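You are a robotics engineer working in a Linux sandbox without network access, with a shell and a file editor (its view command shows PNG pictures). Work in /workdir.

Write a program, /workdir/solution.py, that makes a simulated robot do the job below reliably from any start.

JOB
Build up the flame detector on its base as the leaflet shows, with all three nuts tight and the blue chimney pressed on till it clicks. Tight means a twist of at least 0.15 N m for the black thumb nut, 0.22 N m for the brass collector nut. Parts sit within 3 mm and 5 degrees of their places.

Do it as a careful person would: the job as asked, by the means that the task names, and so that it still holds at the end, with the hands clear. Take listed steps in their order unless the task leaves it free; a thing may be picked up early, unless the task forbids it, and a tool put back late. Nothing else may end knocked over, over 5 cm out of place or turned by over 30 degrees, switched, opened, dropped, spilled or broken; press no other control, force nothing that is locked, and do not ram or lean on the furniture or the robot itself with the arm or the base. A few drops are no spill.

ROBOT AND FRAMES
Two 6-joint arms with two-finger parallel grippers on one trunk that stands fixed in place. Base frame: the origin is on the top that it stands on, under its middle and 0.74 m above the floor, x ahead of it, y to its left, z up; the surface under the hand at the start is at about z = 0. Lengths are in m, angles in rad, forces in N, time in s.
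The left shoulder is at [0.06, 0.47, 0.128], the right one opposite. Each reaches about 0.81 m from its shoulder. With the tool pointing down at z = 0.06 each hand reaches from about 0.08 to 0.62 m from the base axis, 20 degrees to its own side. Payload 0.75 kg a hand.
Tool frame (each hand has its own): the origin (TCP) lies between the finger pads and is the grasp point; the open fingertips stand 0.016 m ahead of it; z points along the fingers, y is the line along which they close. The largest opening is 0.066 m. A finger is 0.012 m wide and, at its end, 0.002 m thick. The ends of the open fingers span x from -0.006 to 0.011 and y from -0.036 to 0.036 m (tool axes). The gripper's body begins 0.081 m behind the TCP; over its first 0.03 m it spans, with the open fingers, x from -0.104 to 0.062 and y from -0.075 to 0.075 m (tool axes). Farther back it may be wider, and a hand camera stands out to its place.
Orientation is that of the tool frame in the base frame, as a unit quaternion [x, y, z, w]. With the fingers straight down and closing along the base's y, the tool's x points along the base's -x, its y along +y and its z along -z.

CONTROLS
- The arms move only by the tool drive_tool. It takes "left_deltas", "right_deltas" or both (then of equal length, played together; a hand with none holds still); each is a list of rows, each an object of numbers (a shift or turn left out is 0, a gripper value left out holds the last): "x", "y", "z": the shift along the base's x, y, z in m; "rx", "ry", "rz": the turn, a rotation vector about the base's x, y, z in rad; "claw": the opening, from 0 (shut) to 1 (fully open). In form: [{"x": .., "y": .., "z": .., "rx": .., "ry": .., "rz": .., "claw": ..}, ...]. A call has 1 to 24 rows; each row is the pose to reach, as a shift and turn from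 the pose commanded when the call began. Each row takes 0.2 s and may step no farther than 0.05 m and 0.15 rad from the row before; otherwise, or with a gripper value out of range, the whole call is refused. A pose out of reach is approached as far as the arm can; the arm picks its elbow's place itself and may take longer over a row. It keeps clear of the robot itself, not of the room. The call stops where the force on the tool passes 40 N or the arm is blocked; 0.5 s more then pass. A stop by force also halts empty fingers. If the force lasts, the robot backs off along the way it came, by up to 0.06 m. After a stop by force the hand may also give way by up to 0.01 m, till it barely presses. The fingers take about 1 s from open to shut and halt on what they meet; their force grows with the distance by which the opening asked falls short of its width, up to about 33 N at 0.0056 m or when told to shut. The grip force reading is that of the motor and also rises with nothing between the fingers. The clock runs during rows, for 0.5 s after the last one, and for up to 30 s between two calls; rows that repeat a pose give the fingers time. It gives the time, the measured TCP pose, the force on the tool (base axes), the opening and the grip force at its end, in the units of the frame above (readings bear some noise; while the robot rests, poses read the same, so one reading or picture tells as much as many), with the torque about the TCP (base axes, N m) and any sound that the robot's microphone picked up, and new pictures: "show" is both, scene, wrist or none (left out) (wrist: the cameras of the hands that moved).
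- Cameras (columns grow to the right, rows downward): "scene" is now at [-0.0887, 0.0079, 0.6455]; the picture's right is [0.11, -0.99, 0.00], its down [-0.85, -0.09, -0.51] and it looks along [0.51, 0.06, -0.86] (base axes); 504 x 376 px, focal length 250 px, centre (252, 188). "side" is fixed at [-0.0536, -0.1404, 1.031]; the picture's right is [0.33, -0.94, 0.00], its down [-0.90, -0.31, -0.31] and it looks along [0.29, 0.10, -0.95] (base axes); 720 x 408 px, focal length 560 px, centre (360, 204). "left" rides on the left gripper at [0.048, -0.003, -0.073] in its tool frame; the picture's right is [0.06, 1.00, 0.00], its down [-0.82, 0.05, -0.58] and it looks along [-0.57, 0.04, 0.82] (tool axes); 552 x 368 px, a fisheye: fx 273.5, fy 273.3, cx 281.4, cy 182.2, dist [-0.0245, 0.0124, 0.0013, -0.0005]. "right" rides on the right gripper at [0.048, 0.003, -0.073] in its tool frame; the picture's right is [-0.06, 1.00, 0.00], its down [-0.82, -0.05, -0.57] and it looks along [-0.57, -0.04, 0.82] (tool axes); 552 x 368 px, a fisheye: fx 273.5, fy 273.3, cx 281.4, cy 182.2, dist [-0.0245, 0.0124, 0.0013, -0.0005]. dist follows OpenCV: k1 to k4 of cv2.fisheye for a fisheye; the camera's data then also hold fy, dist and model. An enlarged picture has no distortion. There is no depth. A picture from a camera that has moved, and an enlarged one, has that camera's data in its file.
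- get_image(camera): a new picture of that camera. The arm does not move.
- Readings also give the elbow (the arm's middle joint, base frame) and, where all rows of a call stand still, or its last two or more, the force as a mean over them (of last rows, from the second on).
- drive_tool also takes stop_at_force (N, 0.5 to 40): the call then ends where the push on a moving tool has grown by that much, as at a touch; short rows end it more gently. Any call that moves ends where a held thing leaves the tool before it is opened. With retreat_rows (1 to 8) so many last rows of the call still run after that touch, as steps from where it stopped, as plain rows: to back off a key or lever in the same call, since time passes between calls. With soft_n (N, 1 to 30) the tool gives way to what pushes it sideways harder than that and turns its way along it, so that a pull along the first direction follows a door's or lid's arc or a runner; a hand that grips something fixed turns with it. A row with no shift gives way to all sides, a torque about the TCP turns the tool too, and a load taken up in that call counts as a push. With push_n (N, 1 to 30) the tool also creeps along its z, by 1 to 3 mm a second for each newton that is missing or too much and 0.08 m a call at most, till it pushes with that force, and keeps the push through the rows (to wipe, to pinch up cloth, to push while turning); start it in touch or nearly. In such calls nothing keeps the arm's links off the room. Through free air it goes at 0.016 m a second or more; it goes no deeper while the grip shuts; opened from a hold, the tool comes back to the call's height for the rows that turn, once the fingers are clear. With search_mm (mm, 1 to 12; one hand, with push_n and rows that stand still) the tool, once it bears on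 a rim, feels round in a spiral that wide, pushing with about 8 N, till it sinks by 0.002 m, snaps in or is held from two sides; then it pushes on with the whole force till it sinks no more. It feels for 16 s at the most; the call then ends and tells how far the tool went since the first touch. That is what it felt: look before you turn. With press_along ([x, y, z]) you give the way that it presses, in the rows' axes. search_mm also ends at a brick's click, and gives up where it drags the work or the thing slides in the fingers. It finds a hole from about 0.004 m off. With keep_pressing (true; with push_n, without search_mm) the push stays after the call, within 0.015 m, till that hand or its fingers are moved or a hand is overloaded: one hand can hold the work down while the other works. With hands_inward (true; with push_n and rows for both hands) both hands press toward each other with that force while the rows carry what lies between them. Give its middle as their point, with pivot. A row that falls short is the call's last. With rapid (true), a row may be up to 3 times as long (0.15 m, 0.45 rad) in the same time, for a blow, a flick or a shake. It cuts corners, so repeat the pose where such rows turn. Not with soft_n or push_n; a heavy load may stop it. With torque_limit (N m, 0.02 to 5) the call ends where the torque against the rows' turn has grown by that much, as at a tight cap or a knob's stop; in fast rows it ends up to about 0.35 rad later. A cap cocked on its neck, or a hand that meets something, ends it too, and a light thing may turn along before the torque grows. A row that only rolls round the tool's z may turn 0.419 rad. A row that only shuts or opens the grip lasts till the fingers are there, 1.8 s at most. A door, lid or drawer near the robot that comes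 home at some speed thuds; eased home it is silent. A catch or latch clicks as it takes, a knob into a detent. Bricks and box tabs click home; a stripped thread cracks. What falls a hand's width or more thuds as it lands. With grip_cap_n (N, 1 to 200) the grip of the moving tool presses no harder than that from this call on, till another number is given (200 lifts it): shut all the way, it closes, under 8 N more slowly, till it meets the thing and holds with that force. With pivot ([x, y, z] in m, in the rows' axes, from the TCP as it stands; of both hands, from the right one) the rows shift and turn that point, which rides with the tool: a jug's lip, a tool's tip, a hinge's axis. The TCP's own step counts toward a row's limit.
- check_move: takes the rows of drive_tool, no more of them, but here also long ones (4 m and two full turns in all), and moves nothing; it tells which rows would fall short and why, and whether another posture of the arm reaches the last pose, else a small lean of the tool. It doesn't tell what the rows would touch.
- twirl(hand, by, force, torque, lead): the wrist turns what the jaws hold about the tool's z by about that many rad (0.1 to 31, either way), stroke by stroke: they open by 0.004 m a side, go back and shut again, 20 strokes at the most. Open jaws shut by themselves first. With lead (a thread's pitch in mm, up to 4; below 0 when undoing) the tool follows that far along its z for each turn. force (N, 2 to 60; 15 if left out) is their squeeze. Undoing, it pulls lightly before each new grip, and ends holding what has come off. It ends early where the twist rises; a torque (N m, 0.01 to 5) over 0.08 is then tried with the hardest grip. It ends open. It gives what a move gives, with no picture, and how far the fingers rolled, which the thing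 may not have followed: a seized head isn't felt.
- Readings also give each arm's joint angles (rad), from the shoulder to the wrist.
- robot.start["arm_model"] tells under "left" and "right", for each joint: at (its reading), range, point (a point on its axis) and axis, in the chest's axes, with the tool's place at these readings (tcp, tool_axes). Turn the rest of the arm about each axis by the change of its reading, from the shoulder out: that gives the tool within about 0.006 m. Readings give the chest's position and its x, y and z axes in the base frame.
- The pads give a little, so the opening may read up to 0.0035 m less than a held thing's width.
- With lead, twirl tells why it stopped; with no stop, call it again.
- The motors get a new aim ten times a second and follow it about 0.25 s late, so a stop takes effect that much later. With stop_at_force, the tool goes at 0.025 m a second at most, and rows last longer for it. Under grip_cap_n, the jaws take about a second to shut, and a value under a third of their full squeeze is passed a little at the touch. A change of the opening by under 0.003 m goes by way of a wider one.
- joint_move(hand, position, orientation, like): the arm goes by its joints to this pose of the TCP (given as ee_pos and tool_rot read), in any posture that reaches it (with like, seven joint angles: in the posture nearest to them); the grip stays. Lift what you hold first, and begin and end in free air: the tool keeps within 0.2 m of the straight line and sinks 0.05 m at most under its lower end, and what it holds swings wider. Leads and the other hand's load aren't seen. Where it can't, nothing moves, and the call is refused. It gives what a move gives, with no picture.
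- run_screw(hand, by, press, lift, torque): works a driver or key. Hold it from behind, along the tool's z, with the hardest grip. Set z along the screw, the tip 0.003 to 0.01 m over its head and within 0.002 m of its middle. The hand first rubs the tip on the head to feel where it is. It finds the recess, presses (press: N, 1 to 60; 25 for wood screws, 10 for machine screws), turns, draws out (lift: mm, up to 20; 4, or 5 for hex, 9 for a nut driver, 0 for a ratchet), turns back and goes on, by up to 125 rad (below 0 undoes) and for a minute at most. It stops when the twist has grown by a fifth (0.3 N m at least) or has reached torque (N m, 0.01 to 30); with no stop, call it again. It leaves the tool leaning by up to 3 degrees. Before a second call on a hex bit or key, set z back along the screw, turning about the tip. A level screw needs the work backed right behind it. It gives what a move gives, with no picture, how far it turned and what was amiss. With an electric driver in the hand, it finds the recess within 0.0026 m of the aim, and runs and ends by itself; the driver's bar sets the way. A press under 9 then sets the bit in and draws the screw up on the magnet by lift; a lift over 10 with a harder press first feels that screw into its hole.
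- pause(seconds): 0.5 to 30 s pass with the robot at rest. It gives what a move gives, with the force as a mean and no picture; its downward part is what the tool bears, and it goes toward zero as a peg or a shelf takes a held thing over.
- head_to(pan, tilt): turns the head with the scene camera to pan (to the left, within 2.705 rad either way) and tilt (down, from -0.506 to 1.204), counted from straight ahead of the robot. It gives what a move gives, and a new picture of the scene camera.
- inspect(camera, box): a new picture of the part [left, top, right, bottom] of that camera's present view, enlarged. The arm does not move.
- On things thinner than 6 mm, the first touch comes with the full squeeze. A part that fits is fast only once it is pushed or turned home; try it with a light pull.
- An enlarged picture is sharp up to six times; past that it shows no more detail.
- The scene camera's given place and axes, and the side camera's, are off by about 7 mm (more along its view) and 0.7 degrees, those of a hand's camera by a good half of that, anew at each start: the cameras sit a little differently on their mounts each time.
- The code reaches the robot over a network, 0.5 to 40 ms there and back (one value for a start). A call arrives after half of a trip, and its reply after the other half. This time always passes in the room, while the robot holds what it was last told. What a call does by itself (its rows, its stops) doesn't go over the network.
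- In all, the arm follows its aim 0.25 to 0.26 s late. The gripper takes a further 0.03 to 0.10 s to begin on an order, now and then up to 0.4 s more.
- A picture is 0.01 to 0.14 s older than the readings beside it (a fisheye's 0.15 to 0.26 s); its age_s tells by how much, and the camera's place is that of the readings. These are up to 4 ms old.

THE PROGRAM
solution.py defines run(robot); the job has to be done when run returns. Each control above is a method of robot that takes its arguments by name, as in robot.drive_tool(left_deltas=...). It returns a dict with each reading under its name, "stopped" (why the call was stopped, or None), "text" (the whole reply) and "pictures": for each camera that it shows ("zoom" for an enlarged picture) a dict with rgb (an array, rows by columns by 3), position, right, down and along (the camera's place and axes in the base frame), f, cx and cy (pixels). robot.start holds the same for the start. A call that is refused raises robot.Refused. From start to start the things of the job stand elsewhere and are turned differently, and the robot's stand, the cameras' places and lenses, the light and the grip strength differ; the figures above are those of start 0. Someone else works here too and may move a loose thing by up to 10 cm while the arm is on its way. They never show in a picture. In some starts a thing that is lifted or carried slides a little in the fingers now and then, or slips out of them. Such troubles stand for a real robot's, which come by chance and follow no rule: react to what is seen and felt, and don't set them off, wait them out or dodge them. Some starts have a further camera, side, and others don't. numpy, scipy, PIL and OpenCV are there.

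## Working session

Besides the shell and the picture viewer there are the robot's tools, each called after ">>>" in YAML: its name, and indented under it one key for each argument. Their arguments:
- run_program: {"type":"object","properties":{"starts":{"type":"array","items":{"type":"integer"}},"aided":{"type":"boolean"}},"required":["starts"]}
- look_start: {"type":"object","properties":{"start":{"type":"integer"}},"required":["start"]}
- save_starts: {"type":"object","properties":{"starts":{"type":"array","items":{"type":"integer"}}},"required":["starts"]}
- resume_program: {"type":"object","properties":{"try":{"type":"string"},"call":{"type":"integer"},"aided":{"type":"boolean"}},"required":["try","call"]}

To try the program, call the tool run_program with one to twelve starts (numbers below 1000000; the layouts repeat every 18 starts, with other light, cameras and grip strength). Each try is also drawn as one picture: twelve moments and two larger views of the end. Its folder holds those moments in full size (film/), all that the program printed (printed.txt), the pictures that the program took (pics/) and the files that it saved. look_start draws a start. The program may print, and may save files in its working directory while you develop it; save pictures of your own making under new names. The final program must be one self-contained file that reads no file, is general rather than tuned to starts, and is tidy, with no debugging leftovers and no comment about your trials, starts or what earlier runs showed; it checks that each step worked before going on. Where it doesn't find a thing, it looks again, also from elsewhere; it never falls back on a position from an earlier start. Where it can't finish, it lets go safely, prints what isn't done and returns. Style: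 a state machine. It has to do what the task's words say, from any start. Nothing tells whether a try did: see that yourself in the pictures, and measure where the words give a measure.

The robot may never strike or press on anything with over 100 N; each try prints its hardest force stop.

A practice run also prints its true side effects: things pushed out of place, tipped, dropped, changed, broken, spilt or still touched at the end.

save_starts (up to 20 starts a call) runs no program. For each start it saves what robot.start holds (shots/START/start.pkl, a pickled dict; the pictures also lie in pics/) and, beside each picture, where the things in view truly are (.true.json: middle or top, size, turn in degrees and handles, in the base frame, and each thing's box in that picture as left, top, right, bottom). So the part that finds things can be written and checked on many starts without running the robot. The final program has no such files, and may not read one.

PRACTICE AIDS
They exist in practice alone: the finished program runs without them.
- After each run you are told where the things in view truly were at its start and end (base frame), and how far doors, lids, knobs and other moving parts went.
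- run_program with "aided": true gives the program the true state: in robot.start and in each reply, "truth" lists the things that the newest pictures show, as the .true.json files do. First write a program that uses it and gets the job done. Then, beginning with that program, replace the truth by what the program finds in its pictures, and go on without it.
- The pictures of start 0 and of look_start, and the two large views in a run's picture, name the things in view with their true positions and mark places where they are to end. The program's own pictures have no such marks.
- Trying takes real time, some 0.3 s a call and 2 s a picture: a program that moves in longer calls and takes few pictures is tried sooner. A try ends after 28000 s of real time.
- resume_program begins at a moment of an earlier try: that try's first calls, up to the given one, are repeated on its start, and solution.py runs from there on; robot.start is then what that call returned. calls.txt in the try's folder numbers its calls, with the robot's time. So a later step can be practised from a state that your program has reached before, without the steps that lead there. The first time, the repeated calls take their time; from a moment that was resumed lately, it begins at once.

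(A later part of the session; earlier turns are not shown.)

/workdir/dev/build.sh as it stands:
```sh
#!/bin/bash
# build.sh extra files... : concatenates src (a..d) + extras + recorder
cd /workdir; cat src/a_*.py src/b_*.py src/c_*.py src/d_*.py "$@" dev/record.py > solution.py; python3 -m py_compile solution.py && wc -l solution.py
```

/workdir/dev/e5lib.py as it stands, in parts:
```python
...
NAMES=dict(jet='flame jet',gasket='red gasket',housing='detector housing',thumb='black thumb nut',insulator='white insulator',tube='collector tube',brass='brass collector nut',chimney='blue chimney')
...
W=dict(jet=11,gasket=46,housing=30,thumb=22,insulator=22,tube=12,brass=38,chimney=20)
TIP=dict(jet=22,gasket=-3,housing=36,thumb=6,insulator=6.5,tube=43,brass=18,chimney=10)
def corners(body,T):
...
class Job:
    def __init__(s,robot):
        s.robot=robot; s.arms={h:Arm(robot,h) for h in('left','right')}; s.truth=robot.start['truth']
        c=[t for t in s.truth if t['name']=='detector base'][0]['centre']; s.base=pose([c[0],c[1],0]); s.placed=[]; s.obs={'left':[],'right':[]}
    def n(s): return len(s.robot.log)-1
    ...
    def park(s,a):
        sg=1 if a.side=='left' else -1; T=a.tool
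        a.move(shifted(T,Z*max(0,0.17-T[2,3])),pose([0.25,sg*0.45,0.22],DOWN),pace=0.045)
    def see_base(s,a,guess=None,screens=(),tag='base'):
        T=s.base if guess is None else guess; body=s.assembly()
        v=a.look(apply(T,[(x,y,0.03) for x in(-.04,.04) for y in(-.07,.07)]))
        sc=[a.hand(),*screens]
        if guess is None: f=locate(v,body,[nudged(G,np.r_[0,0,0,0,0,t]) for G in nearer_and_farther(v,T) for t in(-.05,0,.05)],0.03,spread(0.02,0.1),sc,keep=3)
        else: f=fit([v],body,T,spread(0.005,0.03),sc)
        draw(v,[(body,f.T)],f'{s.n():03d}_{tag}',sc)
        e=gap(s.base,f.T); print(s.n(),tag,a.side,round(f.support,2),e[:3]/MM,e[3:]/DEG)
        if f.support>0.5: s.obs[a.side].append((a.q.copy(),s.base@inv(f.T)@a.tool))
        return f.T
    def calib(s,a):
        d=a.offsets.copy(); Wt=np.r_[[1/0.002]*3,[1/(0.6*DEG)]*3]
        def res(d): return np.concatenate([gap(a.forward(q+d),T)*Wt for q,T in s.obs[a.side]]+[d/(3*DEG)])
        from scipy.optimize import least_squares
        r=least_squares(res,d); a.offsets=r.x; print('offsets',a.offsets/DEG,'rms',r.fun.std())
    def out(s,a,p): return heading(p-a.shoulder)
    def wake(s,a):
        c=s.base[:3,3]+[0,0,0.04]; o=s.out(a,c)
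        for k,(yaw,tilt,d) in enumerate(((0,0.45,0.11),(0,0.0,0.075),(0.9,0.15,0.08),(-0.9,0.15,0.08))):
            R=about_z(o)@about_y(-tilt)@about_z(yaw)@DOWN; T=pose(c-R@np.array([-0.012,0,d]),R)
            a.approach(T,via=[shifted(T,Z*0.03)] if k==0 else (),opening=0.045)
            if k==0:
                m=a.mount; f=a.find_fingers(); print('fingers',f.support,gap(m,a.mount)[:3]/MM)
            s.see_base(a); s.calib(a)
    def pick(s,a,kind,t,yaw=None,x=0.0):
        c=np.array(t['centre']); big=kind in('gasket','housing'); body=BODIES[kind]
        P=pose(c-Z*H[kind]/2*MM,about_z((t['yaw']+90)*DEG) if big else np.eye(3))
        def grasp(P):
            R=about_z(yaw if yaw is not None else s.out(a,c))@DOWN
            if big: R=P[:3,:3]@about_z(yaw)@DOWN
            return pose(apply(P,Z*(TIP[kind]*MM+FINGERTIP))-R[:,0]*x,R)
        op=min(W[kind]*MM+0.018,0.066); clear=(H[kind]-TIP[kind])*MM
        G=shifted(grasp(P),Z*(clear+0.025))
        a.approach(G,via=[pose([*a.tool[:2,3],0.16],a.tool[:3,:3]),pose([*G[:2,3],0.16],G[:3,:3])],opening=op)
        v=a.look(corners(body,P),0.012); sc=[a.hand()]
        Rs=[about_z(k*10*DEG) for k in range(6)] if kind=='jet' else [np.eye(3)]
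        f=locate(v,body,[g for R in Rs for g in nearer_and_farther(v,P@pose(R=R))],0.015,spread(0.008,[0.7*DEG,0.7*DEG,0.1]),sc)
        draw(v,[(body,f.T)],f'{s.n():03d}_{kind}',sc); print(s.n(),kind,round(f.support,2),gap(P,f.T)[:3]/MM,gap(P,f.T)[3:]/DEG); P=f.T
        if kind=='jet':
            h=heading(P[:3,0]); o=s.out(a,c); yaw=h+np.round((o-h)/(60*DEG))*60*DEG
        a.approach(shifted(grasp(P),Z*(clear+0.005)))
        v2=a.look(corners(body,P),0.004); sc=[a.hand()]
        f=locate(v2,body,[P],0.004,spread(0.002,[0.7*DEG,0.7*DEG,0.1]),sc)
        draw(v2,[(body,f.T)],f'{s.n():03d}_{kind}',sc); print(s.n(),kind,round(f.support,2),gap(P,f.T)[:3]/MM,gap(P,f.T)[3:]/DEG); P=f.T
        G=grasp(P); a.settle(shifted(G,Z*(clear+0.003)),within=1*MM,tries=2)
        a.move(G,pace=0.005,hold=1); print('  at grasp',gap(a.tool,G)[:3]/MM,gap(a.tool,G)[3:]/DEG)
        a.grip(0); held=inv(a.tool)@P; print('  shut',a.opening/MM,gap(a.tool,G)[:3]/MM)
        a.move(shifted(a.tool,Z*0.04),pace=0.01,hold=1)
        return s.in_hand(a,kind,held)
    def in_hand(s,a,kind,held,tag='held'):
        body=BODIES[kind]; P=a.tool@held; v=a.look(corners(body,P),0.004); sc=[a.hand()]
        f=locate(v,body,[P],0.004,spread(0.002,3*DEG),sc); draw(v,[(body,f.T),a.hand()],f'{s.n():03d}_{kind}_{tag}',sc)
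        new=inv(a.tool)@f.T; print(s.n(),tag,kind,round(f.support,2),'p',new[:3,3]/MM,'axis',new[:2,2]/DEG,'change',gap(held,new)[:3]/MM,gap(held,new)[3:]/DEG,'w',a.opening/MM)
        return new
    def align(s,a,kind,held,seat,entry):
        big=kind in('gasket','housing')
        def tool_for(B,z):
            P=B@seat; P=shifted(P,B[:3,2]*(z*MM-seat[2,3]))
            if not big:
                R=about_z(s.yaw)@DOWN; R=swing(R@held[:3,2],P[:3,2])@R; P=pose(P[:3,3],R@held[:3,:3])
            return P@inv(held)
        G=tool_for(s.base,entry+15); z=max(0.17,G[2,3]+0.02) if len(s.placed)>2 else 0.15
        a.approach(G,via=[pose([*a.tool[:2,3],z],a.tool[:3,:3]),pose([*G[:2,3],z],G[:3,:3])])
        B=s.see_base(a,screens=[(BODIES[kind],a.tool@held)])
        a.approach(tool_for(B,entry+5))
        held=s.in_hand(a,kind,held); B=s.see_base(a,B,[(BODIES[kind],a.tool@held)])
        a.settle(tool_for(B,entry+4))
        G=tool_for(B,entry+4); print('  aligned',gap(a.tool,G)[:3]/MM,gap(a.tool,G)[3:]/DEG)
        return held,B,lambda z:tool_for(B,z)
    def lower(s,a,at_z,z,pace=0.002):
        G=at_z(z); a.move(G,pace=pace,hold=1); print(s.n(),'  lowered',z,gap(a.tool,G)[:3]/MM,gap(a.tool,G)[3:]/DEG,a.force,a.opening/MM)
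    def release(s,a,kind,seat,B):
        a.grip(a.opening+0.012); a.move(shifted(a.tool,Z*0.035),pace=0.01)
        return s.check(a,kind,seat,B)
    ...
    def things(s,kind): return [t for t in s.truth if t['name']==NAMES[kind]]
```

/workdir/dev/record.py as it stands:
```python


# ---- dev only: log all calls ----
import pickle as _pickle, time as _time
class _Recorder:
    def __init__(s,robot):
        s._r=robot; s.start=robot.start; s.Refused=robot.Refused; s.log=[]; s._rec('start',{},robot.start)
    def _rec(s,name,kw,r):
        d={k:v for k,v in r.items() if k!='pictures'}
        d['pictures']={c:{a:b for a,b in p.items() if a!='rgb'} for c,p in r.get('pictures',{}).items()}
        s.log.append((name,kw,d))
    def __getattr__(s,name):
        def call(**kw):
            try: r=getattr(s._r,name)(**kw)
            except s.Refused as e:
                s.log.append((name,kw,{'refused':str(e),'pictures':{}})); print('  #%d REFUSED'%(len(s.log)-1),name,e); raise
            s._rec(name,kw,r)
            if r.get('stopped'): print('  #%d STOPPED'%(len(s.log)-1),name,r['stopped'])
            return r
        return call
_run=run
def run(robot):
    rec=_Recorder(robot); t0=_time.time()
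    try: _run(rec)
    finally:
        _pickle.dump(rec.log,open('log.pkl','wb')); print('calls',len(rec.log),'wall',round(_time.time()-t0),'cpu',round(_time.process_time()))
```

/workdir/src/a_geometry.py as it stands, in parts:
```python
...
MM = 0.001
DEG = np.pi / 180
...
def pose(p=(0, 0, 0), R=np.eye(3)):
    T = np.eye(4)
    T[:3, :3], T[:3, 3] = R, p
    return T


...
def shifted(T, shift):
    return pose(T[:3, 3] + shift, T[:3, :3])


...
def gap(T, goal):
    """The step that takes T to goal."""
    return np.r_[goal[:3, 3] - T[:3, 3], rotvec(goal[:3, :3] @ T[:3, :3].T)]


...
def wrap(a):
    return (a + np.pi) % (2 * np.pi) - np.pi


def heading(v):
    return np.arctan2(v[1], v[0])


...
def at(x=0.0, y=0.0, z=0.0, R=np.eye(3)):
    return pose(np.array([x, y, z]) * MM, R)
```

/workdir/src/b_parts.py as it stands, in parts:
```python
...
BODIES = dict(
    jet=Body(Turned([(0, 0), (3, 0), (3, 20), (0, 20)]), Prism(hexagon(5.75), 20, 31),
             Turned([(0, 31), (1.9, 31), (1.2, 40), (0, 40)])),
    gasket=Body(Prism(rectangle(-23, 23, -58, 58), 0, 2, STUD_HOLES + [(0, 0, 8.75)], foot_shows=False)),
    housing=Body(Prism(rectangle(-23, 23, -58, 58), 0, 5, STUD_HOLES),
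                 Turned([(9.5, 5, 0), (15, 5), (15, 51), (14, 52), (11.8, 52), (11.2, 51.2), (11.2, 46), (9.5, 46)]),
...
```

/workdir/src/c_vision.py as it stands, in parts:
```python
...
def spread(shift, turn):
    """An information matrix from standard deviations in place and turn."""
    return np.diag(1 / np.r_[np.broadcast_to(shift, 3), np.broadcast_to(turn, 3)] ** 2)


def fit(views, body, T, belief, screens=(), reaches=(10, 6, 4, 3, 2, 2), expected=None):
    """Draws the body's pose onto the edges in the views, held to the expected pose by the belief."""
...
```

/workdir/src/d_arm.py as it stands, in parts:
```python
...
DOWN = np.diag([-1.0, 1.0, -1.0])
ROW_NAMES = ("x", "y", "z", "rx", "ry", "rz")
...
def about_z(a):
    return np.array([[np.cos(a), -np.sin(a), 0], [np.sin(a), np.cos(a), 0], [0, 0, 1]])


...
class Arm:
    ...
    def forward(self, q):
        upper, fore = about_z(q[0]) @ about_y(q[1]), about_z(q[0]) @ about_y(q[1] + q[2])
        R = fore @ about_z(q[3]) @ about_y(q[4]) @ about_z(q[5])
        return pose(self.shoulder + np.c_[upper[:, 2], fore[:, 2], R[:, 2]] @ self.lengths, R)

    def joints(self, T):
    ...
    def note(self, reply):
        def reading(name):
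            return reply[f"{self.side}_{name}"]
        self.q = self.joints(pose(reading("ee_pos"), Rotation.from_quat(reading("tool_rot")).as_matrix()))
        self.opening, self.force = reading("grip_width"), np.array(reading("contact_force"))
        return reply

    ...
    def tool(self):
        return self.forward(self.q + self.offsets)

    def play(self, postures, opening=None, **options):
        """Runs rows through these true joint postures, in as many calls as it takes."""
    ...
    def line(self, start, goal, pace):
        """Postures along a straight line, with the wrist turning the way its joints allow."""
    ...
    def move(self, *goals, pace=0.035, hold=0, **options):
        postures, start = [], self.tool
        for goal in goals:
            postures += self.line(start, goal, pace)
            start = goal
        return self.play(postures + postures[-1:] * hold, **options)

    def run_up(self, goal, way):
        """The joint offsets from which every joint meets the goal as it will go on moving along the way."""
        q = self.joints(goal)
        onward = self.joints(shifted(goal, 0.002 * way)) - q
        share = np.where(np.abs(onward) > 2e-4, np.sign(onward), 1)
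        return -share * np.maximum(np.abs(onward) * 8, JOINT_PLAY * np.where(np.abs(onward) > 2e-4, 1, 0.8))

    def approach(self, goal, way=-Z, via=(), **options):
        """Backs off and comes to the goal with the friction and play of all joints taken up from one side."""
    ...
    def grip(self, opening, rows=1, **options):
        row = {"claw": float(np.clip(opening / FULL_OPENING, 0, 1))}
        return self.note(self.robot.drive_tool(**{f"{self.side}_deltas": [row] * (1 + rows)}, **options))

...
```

>>> resume_program:
  try: "007_start14"
  call: 116
  aided: true

```text
start 14: the program ran to its end; ended at 410 s after 51 calls; force stops 2, the hardest at 42 N; side effects: none; picture: runs/008_start14/film.png
truly, at the start (base frame, m): flame jet middle [0.176, 0.256, 0.02], turned -46.0 degrees; red gasket middle [0.224, 0.348, 0.019], turned -90.0 degrees; detector housing middle [0.334, 0.217, 0.036], turned 175.0 degrees; white insulator middle [0.366, -0.078, 0.006], turned 118.0 degrees; collector tube middle [0.087, -0.151, 0.033], turned 117.0 degrees; white insulator middle [0.149, -0.059, 0.006], turned -162.0 degrees; black thumb nut middle [0.366, 0.122, 0.007], turned 91.0 degrees; black thumb nut middle [0.185, 0.135, 0.007], turned 96.0 degrees; brass collector nut middle [0.147, -0.223, 0.017], turned 156.0 degrees; blue chimney middle [0.229, -0.043, 0.011], turned -4.0 degrees; housing board middle [0.26, 0.31, 0.013], turned -90.0 degrees; detector base middle [0.255, 0.06, 0.03], turned -90.0 degrees; teal t-shirt middle [0.558, 0.241, 0.054]; white laundry tub middle [0.56, 0.23, 0.038], turned -90.0 degrees; collector board middle [0.26, -0.19, 0.016], turned -90.0 degrees; detector leaflet middle [0.539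, -0.176, 0.133], turned -80.0 degrees
truly, at the end (base frame, m): flame jet middle [0.255, 0.06, 0.052], turned -6.0 degrees; red gasket middle [0.189, 0.356, 0.014], turned -58.0 degrees; detector housing middle [0.253, 0.059, 0.07], turned -90.0 degrees; white insulator middle [0.366, -0.078, 0.006], turned 118.0 degrees; collector tube middle [0.087, -0.151, 0.033], turned 117.0 degrees; white insulator middle [0.149, -0.059, 0.006], turned -162.0 degrees; black thumb nut middle [0.366, 0.122, 0.007], turned 91.0 degrees; black thumb nut middle [0.19, 0.143, 0.007], turned 108.0 degrees; brass collector nut middle [0.147, -0.223, 0.017], turned 156.0 degrees; blue chimney middle [0.229, -0.043, 0.011], turned -4.0 degrees; detector base middle [0.255, 0.06, 0.03], turned -90.0 degrees; housing board middle [0.26, 0.31, 0.013], turned -90.0 degrees; collector board middle [0.26, -0.19, 0.016], turned -90.0 degrees; white laundry tub middle [0.56, 0.23, 0.038], turned -90.0 degrees; teal t-shirt middle [0.558, 0.241, 0.054]; detector leaflet middle [0.539, -0.176, 0.133], turned -80.0 degrees
0.0 26.3  []
30 344.3 nut ([190, 143, 7], 108.0, 0) base ([255, 60, 30], -90.0, 0) d [-0.41 -0.52 -9.95] yaw -138.4 F [ 0.8 -3.4  1. ] M [0.09, -0.02, -0.03] w 0.0 5.0  []
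31 349.4 nut ([190, 143, 7], 108.0, 0) base ([255, 60, 30], -90.0, 0) d [ -0.84   0.18 -11.34] yaw -138.3 F [ 1.9 -3.3  0.7] M [0.11, 0.0, -0.01] w 0.0 6.6  []
32 354.5 nut ([190, 143, 7], 108.0, 0) base ([255, 60, 30], -90.0, 0) d [ -1.32   0.08 -10.94] yaw -138.4 F [ 1.5 -3.1  1. ] M [0.11, 0.06, -0.03] w 0.0 6.6  []
39 tw thumb 0.1 p [-1.29 -4.1  20.95] axis [1.08 1.34] change [-1.27 -4.1  -1.31] [ 0.92 -1.15 -0.01] w 0.0
33 359.8 nut ([190, 143, 7], 108.0, 0) base ([255, 60, 30], -90.0, 0) d [ -1.24  -0.42 -11.15] yaw -138.4 F [-1.  -1.1 -1.3] M [-0.01, -0.06, 0.0] w 0.0 7.4  []
34 364.8 nut ([190, 143, 7], 108.0, 0) base ([255, 60, 30], -90.0, 0) d [ -1.52  -0.44 -11.22] yaw -138.4 F [ 1.7 -2.2 -0.6] M [0.08, 0.02, 0.01] w 0.0 6.7  []
35 369.7 nut ([190, 143, 7], 108.0, 0) base ([255, 60, 30], -90.0, 0) d [ -0.62  -0.64 -10.43] yaw -138.4 F [ 1.6 -2.6 -0.5] M [0.08, 0.02, -0.02] w 0.0 5.1  []
36 374.6 nut ([190, 143, 7], 108.0, 0) base ([255, 60, 30], -90.0, 0) d [ -0.35  -1.03 -10.46] yaw -138.3 F [ 1.7 -2.5  0.7] M [0.12, 0.02, 0.01] w 0.0 6.6  []
37 379.6 nut ([190, 143, 7], 108.0, 0) base ([255, 60, 30], -90.0, 0) d [ -0.93  -0.73 -10.15] yaw -137.9 F [ 0.7 -2.5  0.2] M [0.06, 0.0, 0.01] w 0.0 0.1  []
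38 384.5 nut ([190, 143, 7], 108.0, 0) base ([255, 60, 30], -90.0, 0) d [ -1.14  -0.73 -10.95] yaw -138.4 F [ 1.3 -2.9  1.1] M [0.09, 0.04, -0.07] w 0.0 0.0  []
39 389.4 nut ([190, 143, 7], 108.0, 0) base ([255, 60, 30], -90.0, 0) d [ -1.33   0.29 -11.33] yaw -138.5 F [ 1.7 -3.8  0.7] M [0.09, 0.01, -0.05] w 0.0 25.8  []
40 394.4 nut ([190, 143, 7], 108.0, 0) base ([255, 60, 30], -90.0, 0) d [ -0.66  -0.2  -11.37] yaw -138.4 F [ 0.5 -2.4 -0.1] M [0.11, -0.02, -0.03] w 0.0 6.6  []
48 tw thumb 0.12 p [-2.3  -3.84 21.71] axis [2.85 0.33] change [-2.28 -3.85 -0.55] [-0.08 -2.93 -0.03] w 0.0
41 399.5 nut ([190, 143, 7], 108.0, 0) base ([255, 60, 30], -90.0, 0) d [ -0.23  -0.82 -10.16] yaw -138.2 F [ 0.5 -1.2 -0.6] M [0.06, -0.01, 0.01] w 0.0 5.0  []
42 404.6 nut ([190, 143, 7], 108.0, 0) base ([255, 60, 30], -90.0, 0) d [ -0.44  -0.72 -10.65] yaw -138.3 F [ 0.9 -1.1 -0.4] M [0.02, -0.05, 0.0] w 0.0 6.2  []
43 409.6 nut ([190, 143, 7], 108.0, 0) base ([255, 60, 30], -90.0, 0) d [ -1.14  -0.91 -10.87] yaw -138.4 F [ 1.2 -1.9 -0.1] M [0.06, 0.02, 0.0] w 0.0 5.1  []
calls 52 wall 181 cpu 1
```

```bash
cd /workdir; python3 - <<'E'
s=open('dev/e5lib.py').read()
s=s.replace("s.base=pose([c[0],c[1],0])","s.base=pose([c[0],c[1],0.004])")
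s=s.replace("TIP=dict(jet=22,gasket=-3,housing=36,thumb=6,insulator=6.5","TIP=dict(jet=22,gasket=-3,housing=36,thumb=6,insulator=7")
s=s.replace("a.grip(0); held","a.grip(0,grip_cap_n=dict(gasket=10).get(kind,200)); held")
s=s.replace("""        a.approach(G,via=[pose([*a.tool[:2,3],z],a.tool[:3,:3]),pose([*G[:2,3],z],G[:3,:3])])
        B=s.see_base(a,screens=[(BODIES[kind],a.tool@held)])
        a.approach(tool_for(B,entry+5))
        held=s.in_hand(a,kind,held); B=s.see_base(a,B,[(BODIES[kind],a.tool@held)])""","""        if kind=='gasket': G=shifted(G,-X*0.05)
        if a.approach(G,via=[pose([*a.tool[:2,3],z],a.tool[:3,:3]),pose([*G[:2,3],z],G[:3,:3])])['stopped']: raise RuntimeError('lost')
        B=s.see_base(a,s.base,screens=[(BODIES[kind],a.tool@held)])
        a.approach(tool_for(B,entry+5),via=[tool_for(B,entry+15)])
        held=s.in_hand(a,kind,held); B=s.see_base(a,B,[(BODIES[kind],a.tool@held)],tight=kind=='gasket')""")
s=s.replace("tag='base'):","tag='base',tight=False):").replace("else: f=fit([v],body,T,spread(0.005,0.03),sc)","elif tight: f=fit([v],body,T,spread(0.0005,0.003),sc,(4,3,2))\n        else: f=fit([v],body,T,spread(0.003,0.015),sc,(16,10,6,4,3,2,2))")
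s=s.replace("z=max(0.17,G[2,3]+0.02)","z=max(0.17,G[2,3]+0.005)")
s=s.replace("np.r_[[1/0.002]*3","np.r_[[1/0.002]*3")
open('dev/e5lib.py','w').write(s)
E
cat > dev/e7.py <<'E'
def tr(r,name,near):
    T=[t for t in r['truth'] if t['name']==name]
    if not T: return None
    t=min(T,key=lambda t:np.linalg.norm(np.array(t['centre'])-near)); return [round(1e3*v) for v in t['centre']],t['yaw'],t['tilt']
def extra(r): return [l for l in r['text'].split('\n') if not l.startswith(('left_','right_','chest','head','t:','left joints','right joints','stops so'))]
def stroke(a,span,lead,cap,width,first=False,**kw):
    z=a.forward(a.q)[:3,2]; n=int(np.ceil(span/0.41)); rows=[]
    def row(roll,claw,dz=0.0): return dict(zip(ROW_NAMES,np.r_[z*dz,z*roll].tolist()),claw=claw)
    op=(width+7)/66
    if first: rows=[row(span*k/n,0) for k in range(1,n+1)]
    else: rows=[row(0,op)]+[row(-span*k/n,op) for k in range(1,n+1)]+[row(-span,op,lead),row(-span,0,lead)]+[row(-span*(1-k/n),0,lead) for k in range(1,n+1)]
    return a.note(a.robot.drive_tool(**{a.side+'_deltas':rows},grip_cap_n=cap,**kw))
def screw(j,a,kind,span,count,cap,pitch):
    T0=a.tool; still=0; last=None
    def say(k,r): print(j.n(),k,r['t'],'nut',tr(r,NAMES[kind],a.tool[:3,3]),'base',tr(r,'detector base',0)[:2],'d',gap(T0,a.tool)[:3]/MM,'F',a.force,'M',r[a.side+'_ft_torque'][2],'w',round(a.opening/MM,1),r[a.side+'_grip_force'],extra(r))
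    a.move(shifted(a.tool,Z*0.002)); r=stroke(a,span,0,cap,W[kind],True); say(0,r)
    for k in range(1,count):
        r=stroke(a,span,pitch*MM*span/6.283,cap,W[kind]); say(k,r)
        yaw=tr(r,NAMES[kind],a.tool[:3,3])[1]
        if a.opening<0.01: return
        if last is not None and abs(wrap((yaw-last)*DEG))<0.5*span: still+=1
        last=yaw
        if still>=2: break
    a.grip(W[kind]*MM+0.007); T=a.tool; a.move(T@pose(R=about_z(-span))); 
    for lim in(0.15,0.25,0.35):
        r=a.grip(0,grip_cap_n=200); say('grip',r); z=a.forward(a.q)[:3,2]
        r=a.note(a.robot.drive_tool(**{a.side+'_deltas':[dict(zip(ROW_NAMES[3:],(z*0.02*k).tolist())) for k in range(1,21)]},torque_limit=lim)); say(('tight',lim,round(heading(-a.tool[:3,0])/DEG,1)),r)
    r=a.grip(W[kind]*MM+0.012); say('open',r)
def precision(j,a):
    rng=np.random.default_rng(1); c=j.base[:3,3]+[0,0,0.11]; G0=pose(c,about_z(j.out(a,c))@DOWN); a.move(shifted(G0,Z*0.05)); out=[]
    P=dict(fast=(1,0.7,0.4,0.15,0,0,0),slow=(1,1,0.7,0.5,0.35,0.25,0.17,0.1,0.05,0,0),even=(1,)+tuple(np.linspace(1,0,11)),slower=(1,)+tuple(np.linspace(1,0,20)),big=(1.5,1.5,1.2,0.9,0.7,0.5,0.4,0.3,0.2,0.1,0))
    for name,shares in P.items():
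        E=[]
        for k in range(13):
            G=shifted(G0,rng.uniform(-1,1,3)*0.0015); q,back=a.joints(G),a.run_up(G,-Z)
            a.play(a.line(a.tool,a.forward(q+shares[0]*back),0.035)+[q+s*back for s in shares]); e1=gap(a.tool,G)[:3]; q1=a.q+a.offsets-q
            a.note(a.robot.drive_tool(**{a.side+'_deltas':[{'z':-0.001*i} for i in range(1,6)]})); e2=gap(a.tool,shifted(G,-Z*0.005))[:3]
            R=G0[:3,:3].T
            if k: E.append(np.r_[R@e1/MM,R@(e2-e1)/MM,q1*1e3])
        E=np.array(E); print(name,'rms at hover',np.sqrt((E[:,:3]**2).mean(0)),'descent drift mean',E[:,3:6].mean(0),'sd',E[:,3:6].std(0),'joints',E[:,6:].std(0))
def run(robot):
    j=Job(robot); L,R=j.arms['left'],j.arms['right']
    j.park(R); j.park(L)
    if abs(j.things('jet')[0]['centre'][1]-0.282)>0.003:
        return precision(j,L if j.base[1,3]>0 else R)
    a=L; j.wake(a); j.yaw=j.out(a,j.base[:3,3])
    def put(kind,t,z0,entry,steps,xy=(0,0),free=True,**kw):
        seat=at(*xy,z0); held=j.pick(a,kind,t,**kw); held,B,at_z=j.align(a,kind,held,seat,entry)
        for z in steps:
            j.lower(a,at_z,z,0.0015); r=robot.log[-1][2]; print('     ',tr(r,NAMES[kind],a.tool[:3,3]),extra(r))
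        j.in_hand(a,kind,held,'in')
        if free: j.release(a,kind,seat,B)
        return seat,B
    put('jet',j.things('jet')[0],28,48,(46,40,29),x=0.001)
    try: put('gasket',j.things('gasket')[0],40,56,(53,45),yaw=-np.pi/2,x=0.001)
    except RuntimeError: a.grip(0.066)
    t=j.things('housing')[0]; turn=(t['yaw']+90)*DEG
    put('housing',t,42,56,(53,46,41),yaw=-0.9-turn/2,x=0.001)
    j.park(a); a=R; j.wake(a); j.yaw=(99.5+39)*DEG
    seat,B=put('thumb',j.things('thumb')[0],47,56,(55,52),(8,-48),False)
    screw(j,a,'thumb',78*DEG,45,10,1.0); j.release(a,'thumb',seat,B)
    j.yaw=j.out(a,j.base[:3,3])
    put('insulator',j.things('insulator')[1],88,94,(92,87))
    put('tube',j.things('tube')[0],63,100,(97,85,62),x=0.001)
    put('insulator',j.things('insulator')[0],102,128,(125,115,101))
    j.yaw+=1.0
    seat,B=put('brass',j.things('brass')[0],84,104,(100,94,90),free=False)
    screw(j,a,'brass',120*DEG,30,10,1.5); j.release(a,'brass',seat,B); j.yaw-=1.0
    seat,B=put('chimney',j.things('chimney')[0],118,128,(126,122,119,116,113,110,106),free=False)
    j.release(a,'chimney',seat,B); j.park(a)
E
dev/build.sh dev/e5lib.py dev/e7.py
```

```text
842 solution.py
```

>>> run_program:
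  starts: [3,21,0,1]
  aided: true

```text
start 3: the program ran to its end; ended at 606 s after 318 calls; force stops 0; side effects: none; picture: runs/009_start3/film.png
truly, at the start (base frame, m): flame jet middle [0.32, 0.282, 0.02], turned -34.0 degrees; red gasket middle [0.174, 0.313, 0.019], turned -90.0 degrees; detector housing middle [0.1, 0.109, 0.026], turned 99.0 degrees; white insulator middle [0.01, -0.218, 0.006], turned 75.0 degrees; collector tube middle [0.319, -0.142, 0.033], turned 85.0 degrees; white insulator middle [0.323, -0.313, 0.006], turned 161.0 degrees; black thumb nut middle [0.251, -0.231, 0.017], turned 49.0 degrees; black thumb nut middle [0.275, -0.361, 0.007], turned -82.0 degrees; brass collector nut middle [0.16, -0.265, 0.027], turned -33.0 degrees; blue chimney middle [0.171, -0.378, 0.014], turned 84.0 degrees; detector leaflet middle [0.463, -0.191, 0.133], turned -87.0 degrees; detector base middle [0.205, 0.01, 0.03], turned -90.0 degrees; collector board middle [0.21, -0.24, 0.016], turned -90.0 degrees; teal t-shirt middle [0.508, 0.191, 0.054]; housing board middle [0.21, 0.275, 0.013], turned -90.0 degrees; white laundry tub middle [0.51, 0.18, 0.038], turned -90.0 degrees
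truly, at the end (base frame, m): flame jet middle [0.205, 0.008, 0.052], turned -35.0 degrees; red gasket middle [0.204, 0.009, 0.045], turned -92.0 degrees; detector housing middle [0.059, 0.157, 0.026], turned 98.0 degrees; white insulator middle [0.067, 0.078, 0.011], turned -87.0 degrees; collector tube middle [0.053, 0.077, 0.01], turned 62.0 degrees; white insulator middle [0.205, 0.009, 0.058], turned -162.0 degrees; black thumb nut middle [0.212, -0.039, 0.059], turned 137.0 degrees; black thumb nut middle [0.275, -0.361, 0.007], turned -82.0 degrees; brass collector nut middle [0.104, 0.134, 0.019], turned -54.0 degrees; blue chimney middle [0.205, 0.011, 0.078], turned 118.0 degrees; housing board middle [0.21, 0.275, 0.013], turned -90.0 degrees; collector board middle [0.21, -0.24, 0.016], turned -90.0 degrees; detector leaflet middle [0.463, -0.191, 0.133], turned -87.0 degrees; teal t-shirt middle [0.508, 0.191, 0.054]; white laundry tub middle [0.51, 0.18, 0.038], turned -90.0 degrees
 33.88] axis [-1.93  0.05] change [ 0.01  0.01 -0.01] [-0.04  0.01  0.  ] w 36.8
277 0 532.2 nut ([203, 6, 114], -86.0, 2) base ([204, 9, 30], -91.0) d [ 1.84 -1.58  3.56] F [-1.9 -6.2 -3.4] M 0.02 w 37.3 11.1 []
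278 1 537.1 nut ([203, 9, 102], 152.0, 1) base ([204, 9, 30], -91.0) d [1.48 1.53 0.23] F [1.9 6.9 4.8] M 0.02 w 37.3 8.2 []
279 2 542.0 nut ([205, 9, 102], 27.0, 2) base ([204, 9, 30], -91.0) d [0.78 0.93 0.61] F [0.7 4.3 4. ] M 0.0 w 36.5 8.4 []
280 3 548.6 nut ([104, 134, 19], -54.0, 90) base ([204, 9, 30], -91.0) d [ 2.76 -0.17 -4.68] F [2.3 6.3 1.8] M -0.03 w 0.1 0.0 []
284 base right 0.58 [ 0.7  -1.    1.34] [ 0.   -0.48 -0.99]
285 CHECK brass 0.05 [-3.31 -7.52  2.11] [ 0.78 -0.93  0.02]
offsets [-1.05  0.04 -0.2   2.46  1.03 -1.54] rms 0.43906913426288463
288 chimney 0.79 [-1.76  0.04  0.46] [-0.3   0.14 -0.  ]
290 chimney 0.79 [-0.08  0.35  0.05] [ 0.04  0.   -0.01]
  at grasp [-0.56 -0.84  0.33] [-0.12 -0.04  0.19]
  shut 18.4 [-0.16 -0.34  1.22]
295 held chimney 0.69 p [-0.08 -0.04 24.56] axis [ 0.03 -0.09] change [-0.46  0.21 -0.22] [-0.3 -0.1  0. ] w 18.4
298 base right 0.45 [-0.02 -0.64  0.93] [ 0.03 -0.06 -0.46]
300 held chimney 0.69 p [-0.04 -0.06 24.49] axis [ 0.   -0.07] change [ 0.04 -0.02 -0.07] [ 0.03  0.03 -0.  ] w 18.4
301 base right 0.43 [ 0.18 -0.53  0.7 ] [-0.09  0.06 -0.41]
  aligned [-0.75  0.09 -0.08] [-0.1   0.13  0.11]
305   lowered 126 [ 0.84 -0.06  0.62] [ 0.21 -0.5   0.14] [-0.4 -3.   0.3] 18.4
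      ([204, 9, 142], 118.0, 1) []
306   lowered 122 [0.33 0.14 2.87] [ 0.26 -0.18  0.03] [0.5 3.2 0.9] 18.4
      ([205, 9, 136], 118.0, 0) []
307   lowered 119 [-0.4  -0.55  2.41] [-0.03  0.04 -0.09] [1.6 3.  1.7] 18.4
      ([205, 9, 133], 118.0, 0) []
308   lowered 116 [-0.4  -0.46 -0.49] [-0.03  0.04 -0.09] [1.6 2.6 1.5] 18.4
      ([205, 9, 133], 118.0, 0) []
309   lowered 113 [-0.19  0.83  2.31] [ 0.38  0.05 -0.06] [2.  5.3 1.4] 18.4
      ([205, 8, 128], 118.0, 0) []
310   lowered 110 [ 0.    0.53 -0.69] [ 0.22  0.08 -0.05] [-0.1  1.3  0.3] 18.4
      ([205, 8, 128], 118.0, 0) []
311   lowered 106 [ 0.36 -0.7  -0.02] [-0.06 -0.12 -0.01] [1.6 5.2 0.9] 18.4
      ([204, 9, 123], 118.0, 0) []
312 in chimney 0.7 p [-0.07 -0.05 24.57] axis [-0.04 -0.11] change [-0.03  0.01  0.08] [-0.04  0.04 -0.  ] w 18.4
316 base right 0.49 [ 0.15 -0.86  0.95] [-0.14  0.03 -0.39]
317 CHECK chimney 0.09 [-1.66 -3.04 -4.09] [-1.8   0.48  0.05]
offsets [-1.05  0.04 -0.2   2.46  1.03 -1.54] rms 0.43906913427538896
calls 319 wall 889 cpu 26

start 21: the program crashed; ended at 358 s after 212 calls; force stops 1, the hardest at 40 N; side effects: none; picture: runs/009_start21/film.png
truly, at the start (base frame, m): flame jet middle [0.32, 0.282, 0.02], turned -34.0 degrees; red gasket middle [0.174, 0.313, 0.019], turned -90.0 degrees; detector housing middle [0.1, 0.109, 0.026], turned 99.0 degrees; white insulator middle [0.01, -0.218, 0.006], turned 75.0 degrees; collector tube middle [0.32, -0.142, 0.033], turned 85.0 degrees; white insulator middle [0.323, -0.312, 0.006], turned 161.0 degrees; black thumb nut middle [0.251, -0.231, 0.017], turned 49.0 degrees; black thumb nut middle [0.275, -0.361, 0.007], turned -82.0 degrees; brass collector nut middle [0.16, -0.265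, 0.027], turned -33.0 degrees; blue chimney middle [0.171, -0.378, 0.014], turned 84.0 degrees; detector base middle [0.205, 0.01, 0.03], turned -90.0 degrees; teal t-shirt middle [0.508, 0.191, 0.054]; detector leaflet middle [0.463, -0.191, 0.133], turned -87.0 degrees; white laundry tub middle [0.51, 0.18, 0.038], turned -90.0 degrees; collector board middle [0.21, -0.24, 0.016], turned -90.0 degrees; housing board middle [0.21, 0.275, 0.013], turned -90.0 degrees
truly, at the end (base frame, m): flame jet middle [0.205, 0.01, 0.052], turned -29.0 degrees; red gasket middle [0.167, 0.162, 0.011], turned -88.0 degrees; detector housing middle [0.204, 0.01, 0.07], turned -90.0 degrees; white insulator middle [0.205, 0.01, 0.11], turned 47.0 degrees; collector tube middle [0.351, 0.08, 0.01], turned -144.0 degrees; white insulator middle [0.206, 0.011, 0.098], turned -159.0 degrees; black thumb nut middle [0.173, -0.106, 0.007], turned -67.0 degrees; black thumb nut middle [0.275, -0.361, 0.007], turned -82.0 degrees; brass collector nut middle [0.157, -0.262, 0.027], turned -43.0 degrees; blue chimney middle [0.171, -0.378, 0.014], turned 84.0 degrees; collector board middle [0.21, -0.24, 0.016], turned -90.0 degrees; detector base middle [0.205, 0.01, 0.03], turned -90.0 degrees; housing board middle [0.21, 0.275, 0.013], turned -90.0 degrees; detector leaflet middle [0.463, -0.191, 0.133], turned -87.0 degrees; teal t-shirt middle [0.508, 0.191, 0.054]; white laundry tub middle [0.51, 0.18, 0.038], turned -90.0 degrees
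06 0.09 0.3 ] [-0.13 -0.05 -0.03]
188 held insulator 0.56 p [ 0.57 -0.04 21.51] axis [0.18 0.1 ] change [ 0.09  0.06 -0.25] [0.01 0.03 0.  ] w 20.299999999999997
189 base right 0.6 [-0.31  0.03  0.11] [-0.06  0.08  0.01]
  aligned [-0.38  0.6  -0.87] [-0.16  0.14 -0.2 ]
193   lowered 125 [ 1.2  -0.4   0.15] [ 0.18 -0.32 -0.16] [1.2 2.3 2.5] 20.299999999999997
      ([205, 10, 133], 47.0, 1) []
194   lowered 115 [ 1.   -0.02  2.08] [ 0.15 -0.07  0.43] [0.6 1.6 2.2] 20.299999999999997
      ([205, 10, 122], 47.0, 1) []
195   lowered 101 [ 1.18  0.02 -0.95] [-0.04 -0.2   0.  ] [0.4 2.  1.6] 20.299999999999997
      ([205, 10, 111], 47.0, 1) []
196 in insulator 0.49 p [ 0.54 -0.02 21.56] axis [ 0.21 -0.04] change [-0.03  0.03  0.05] [-0.14 -0.03 -0.  ] w 20.299999999999997
200 base right 0.6 [-0.02 -0.01  0.12] [-0.19  0.07  0.09]
201 CHECK insulator 0.57 [-0.89  0.12 -1.12] [ 0.13 -0.57  0.  ]
offsets [-0.73 -0.73  1.14  2.13  0.05 -1.09] rms 0.16993085233228308
203 brass 0.59 [-1.65 -1.98 -5.36] [-1.46  0.38  0.09]
205 brass 0.49 [-0.27 -0.08  0.77] [-0.01  0.04 -0.05]
  at grasp [1.73 0.24 1.09] [-0.25 -0.16  0.42]
  shut 37.1 [2.04 0.65 1.87]
211 held brass 0.55 p [-0.2  -0.32 30.34] axis [-1.06  0.27] change [ 0.5   1.49 -1.77] [-0.19 -0.28  0.  ] w 37.1
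  #212 STOPPED drive_tool stopped in row 10 (right hand): the held thing left the tool; the commanded pose is now the measured one
calls 213 wall 524 cpu 19
Traceback (most recent call last):
  File "solution.py", line 840, in run
    try: _run(rec)
         ~~~~^^^^^
  File "solution.py", line 813, in run
    seat,B=put('brass',j.things('brass')[0],84,104,(100,94,90),free=False)
           ~~~^^^^^^^^^^^^^^^^^^^^^^^^^^^^^^^^^^^^^^^^^^^^^^^^^^^^^^^^^^^^
  File "solution.py", line 794, in put
    seat=at(*xy,z0); held=j.pick(a,kind,t,**kw); held,B,at_z=j.align(a,kind,held,seat,entry)
                                                             ~~~~~~~^^^^^^^^^^^^^^^^^^^^^^^^
  File "solution.py", line 727, in align
    if a.approach(G,via=[pose([*a.tool[:2,3],z],a.tool[:3,:3]),pose([*G[:2,3],z],G[:3,:3])])['stopped']: raise RuntimeError('lost')
                                                                                                         ^^^^^^^^^^^^^^^^^^^^^^^^^^
RuntimeError: lost

start 0: the program ran to its end; ended at 332 s after 133 calls; force stops 0; side effects: none; picture: runs/009_start0/film.png
truly, at the start (base frame, m): flame jet middle [0.338, -0.033, 0.02], turned -18.0 degrees; red gasket middle [0.223, 0.352, 0.019], turned -89.0 degrees; detector housing middle [0.336, 0.236, 0.036], turned -108.0 degrees; white insulator middle [0.348, -0.128, 0.011], turned 129.0 degrees; collector tube middle [0.149, 0.057, 0.033], turned -52.0 degrees; white insulator middle [0.063, -0.245, 0.006], turned 155.0 degrees; black thumb nut middle [0.327, -0.329, 0.007], turned 52.0 degrees; black thumb nut middle [0.155, -0.337, 0.007], turned -126.0 degrees; brass collector nut middle [0.254, -0.299, 0.027], turned -146.0 degrees; blue chimney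 middle [0.38, -0.065, 0.014], turned -178.0 degrees; detector base middle [0.255, 0.06, 0.03], turned -90.0 degrees; detector leaflet middle [0.537, -0.122, 0.133], turned -92.0 degrees; collector board middle [0.26, -0.19, 0.016], turned -90.0 degrees; teal t-shirt middle [0.558, 0.241, 0.054]; housing board middle [0.259, 0.315, 0.013], turned -89.0 degrees; white laundry tub middle [0.56, 0.23, 0.038], turned -90.0 degrees
truly, at the end (base frame, m): flame jet middle [0.338, -0.033, 0.02], turned -18.0 degrees; red gasket middle [0.223, 0.352, 0.019], turned -89.0 degrees; detector housing middle [0.336, 0.236, 0.036], turned -108.0 degrees; white insulator middle [0.348, -0.128, 0.011], turned 129.0 degrees; collector tube middle [0.149, 0.057, 0.033], turned -52.0 degrees; white insulator middle [0.063, -0.245, 0.006], turned 155.0 degrees; black thumb nut middle [0.327, -0.329, 0.007], turned 52.0 degrees; black thumb nut middle [0.155, -0.337, 0.007], turned -126.0 degrees; brass collector nut middle [0.254, -0.299, 0.027], turned -146.0 degrees; blue chimney middle [0.38, -0.065, 0.014], turned -178.0 degrees; detector base middle [0.255, 0.06, 0.03], turned -90.0 degrees; collector board middle [0.26, -0.19, 0.016], turned -90.0 degrees; housing board middle [0.259, 0.315, 0.013], turned -89.0 degrees; detector leaflet middle [0.537, -0.122, 0.133], turned -92.0 degrees; teal t-shirt middle [0.558, 0.241, 0.054]; white laundry tub middle [0.56, 0.23, 0.038], turned -90.0 degrees
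fast rms at hover [0.63 0.64 0.9 ] descent drift mean [-0.15 -0.24  0.12] sd [0.59 0.29 0.72] joints [1.64 3.13 3.64 3.63 4.2  3.57]
slow rms at hover [0.6  0.92 0.88] descent drift mean [-0.03 -0.45 -0.07] sd [0.53 0.45 0.93] joints [2.27 2.56 5.42 3.33 5.06 5.07]
even rms at hover [0.78 0.88 0.89] descent drift mean [ 0.48 -0.43  0.54] sd [0.5  0.49 0.49] joints [1.1  2.92 3.69 3.84 4.23 5.07]
slower rms at hover [0.64 0.8  1.48] descent drift mean [-0.01 -0.55  0.42] sd [0.38 0.53 1.02] joints [1.12 3.6  5.32 2.41 5.62 4.78]
big rms at hover [0.61 0.64 0.7 ] descent drift mean [ 0.04 -0.4   0.52] sd [0.74 0.29 0.44] joints [1.4  2.42 4.18 2.76 3.89 3.99]
calls 134 wall 270 cpu 1

start 1: the program ran to its end; ended at 333 s after 133 calls; force stops 0; side effects: none; picture: runs/009_start1/film.png
truly, at the start (base frame, m): flame jet middle [0.128, -0.146, 0.02], turned 19.0 degrees; red gasket middle [0.219, 0.25, 0.019], turned -90.0 degrees; detector housing middle [0.355, 0.296, 0.033], turned -78.0 degrees; white insulator middle [0.371, -0.218, 0.006], turned -19.0 degrees; collector tube middle [0.174, 0.004, 0.033], turned 105.0 degrees; white insulator middle [0.297, -0.422, 0.006], turned 141.0 degrees; black thumb nut middle [0.236, -0.155, 0.007], turned -107.0 degrees; black thumb nut middle [0.185, -0.328, 0.017], turned -7.0 degrees; brass collector nut middle [0.37, -0.096, 0.017], turned 29.0 degrees; blue chimney middle [0.183, -0.266, 0.024], turned -142.0 degrees; detector base middle [0.255, -0.04, 0.03], turned -90.0 degrees; collector board middle [0.26, -0.29, 0.016], turned -90.0 degrees; housing board middle [0.255, 0.212, 0.013], turned -90.0 degrees; teal t-shirt middle [0.558, 0.141, 0.054]; detector leaflet middle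 [0.571, -0.238, 0.133], turned -99.0 degrees; white laundry tub middle [0.56, 0.13, 0.038], turned -90.0 degrees
truly, at the end (base frame, m): red gasket middle [0.219, 0.25, 0.019], turned -90.0 degrees; detector housing middle [0.355, 0.296, 0.033], turned -78.0 degrees; white insulator middle [0.371, -0.218, 0.006], turned -19.0 degrees; collector tube middle [0.174, 0.004, 0.033], turned 105.0 degrees; white insulator middle [0.297, -0.422, 0.006], turned 141.0 degrees; black thumb nut middle [0.236, -0.155, 0.007], turned -107.0 degrees; black thumb nut middle [0.185, -0.328, 0.017], turned -7.0 degrees; brass collector nut middle [0.37, -0.096, 0.017], turned 29.0 degrees; blue chimney middle [0.183, -0.266, 0.024], turned -142.0 degrees; detector base middle [0.255, -0.04, 0.03], turned -90.0 degrees; housing board middle [0.255, 0.212, 0.013], turned -90.0 degrees; collector board middle [0.26, -0.29, 0.016], turned -90.0 degrees; teal t-shirt middle [0.558, 0.141, 0.054]; white laundry tub middle [0.56, 0.13, 0.038], turned -90.0 degrees; detector leaflet middle [0.571, -0.238, 0.133], turned -99.0 degrees
fast rms at hover [0.42 0.44 0.76] descent drift mean [-0.03 -0.31  0.26] sd [0.36 0.2  0.31] joints [1.19 2.98 4.49 1.78 5.39 3.29]
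slow rms at hover [0.61 0.51 1.89] descent drift mean [ 0.2  -0.26  1.52] sd [0.64 0.2  1.15] joints [1.09 2.95 4.24 1.63 5.11 3.78]
even rms at hover [0.48 0.69 0.83] descent drift mean [-0.33 -0.25 -0.06] sd [0.33 0.26 0.77] joints [1.66 2.48 3.28 2.57 3.52 2.58]
slower rms at hover [0.63 0.7  1.17] descent drift mean [ 0.24 -0.45  0.63] sd [0.53 0.29 1.16] joints [1.58 4.02 4.46 2.98 5.95 3.87]
big rms at hover [0.46 0.61 1.1 ] descent drift mean [ 0.05 -0.32  0.17] sd [0.41 0.17 1.  ] joints [1.56 3.32 4.62 2.76 5.28 3.31]
calls 134 wall 269 cpu 1
```

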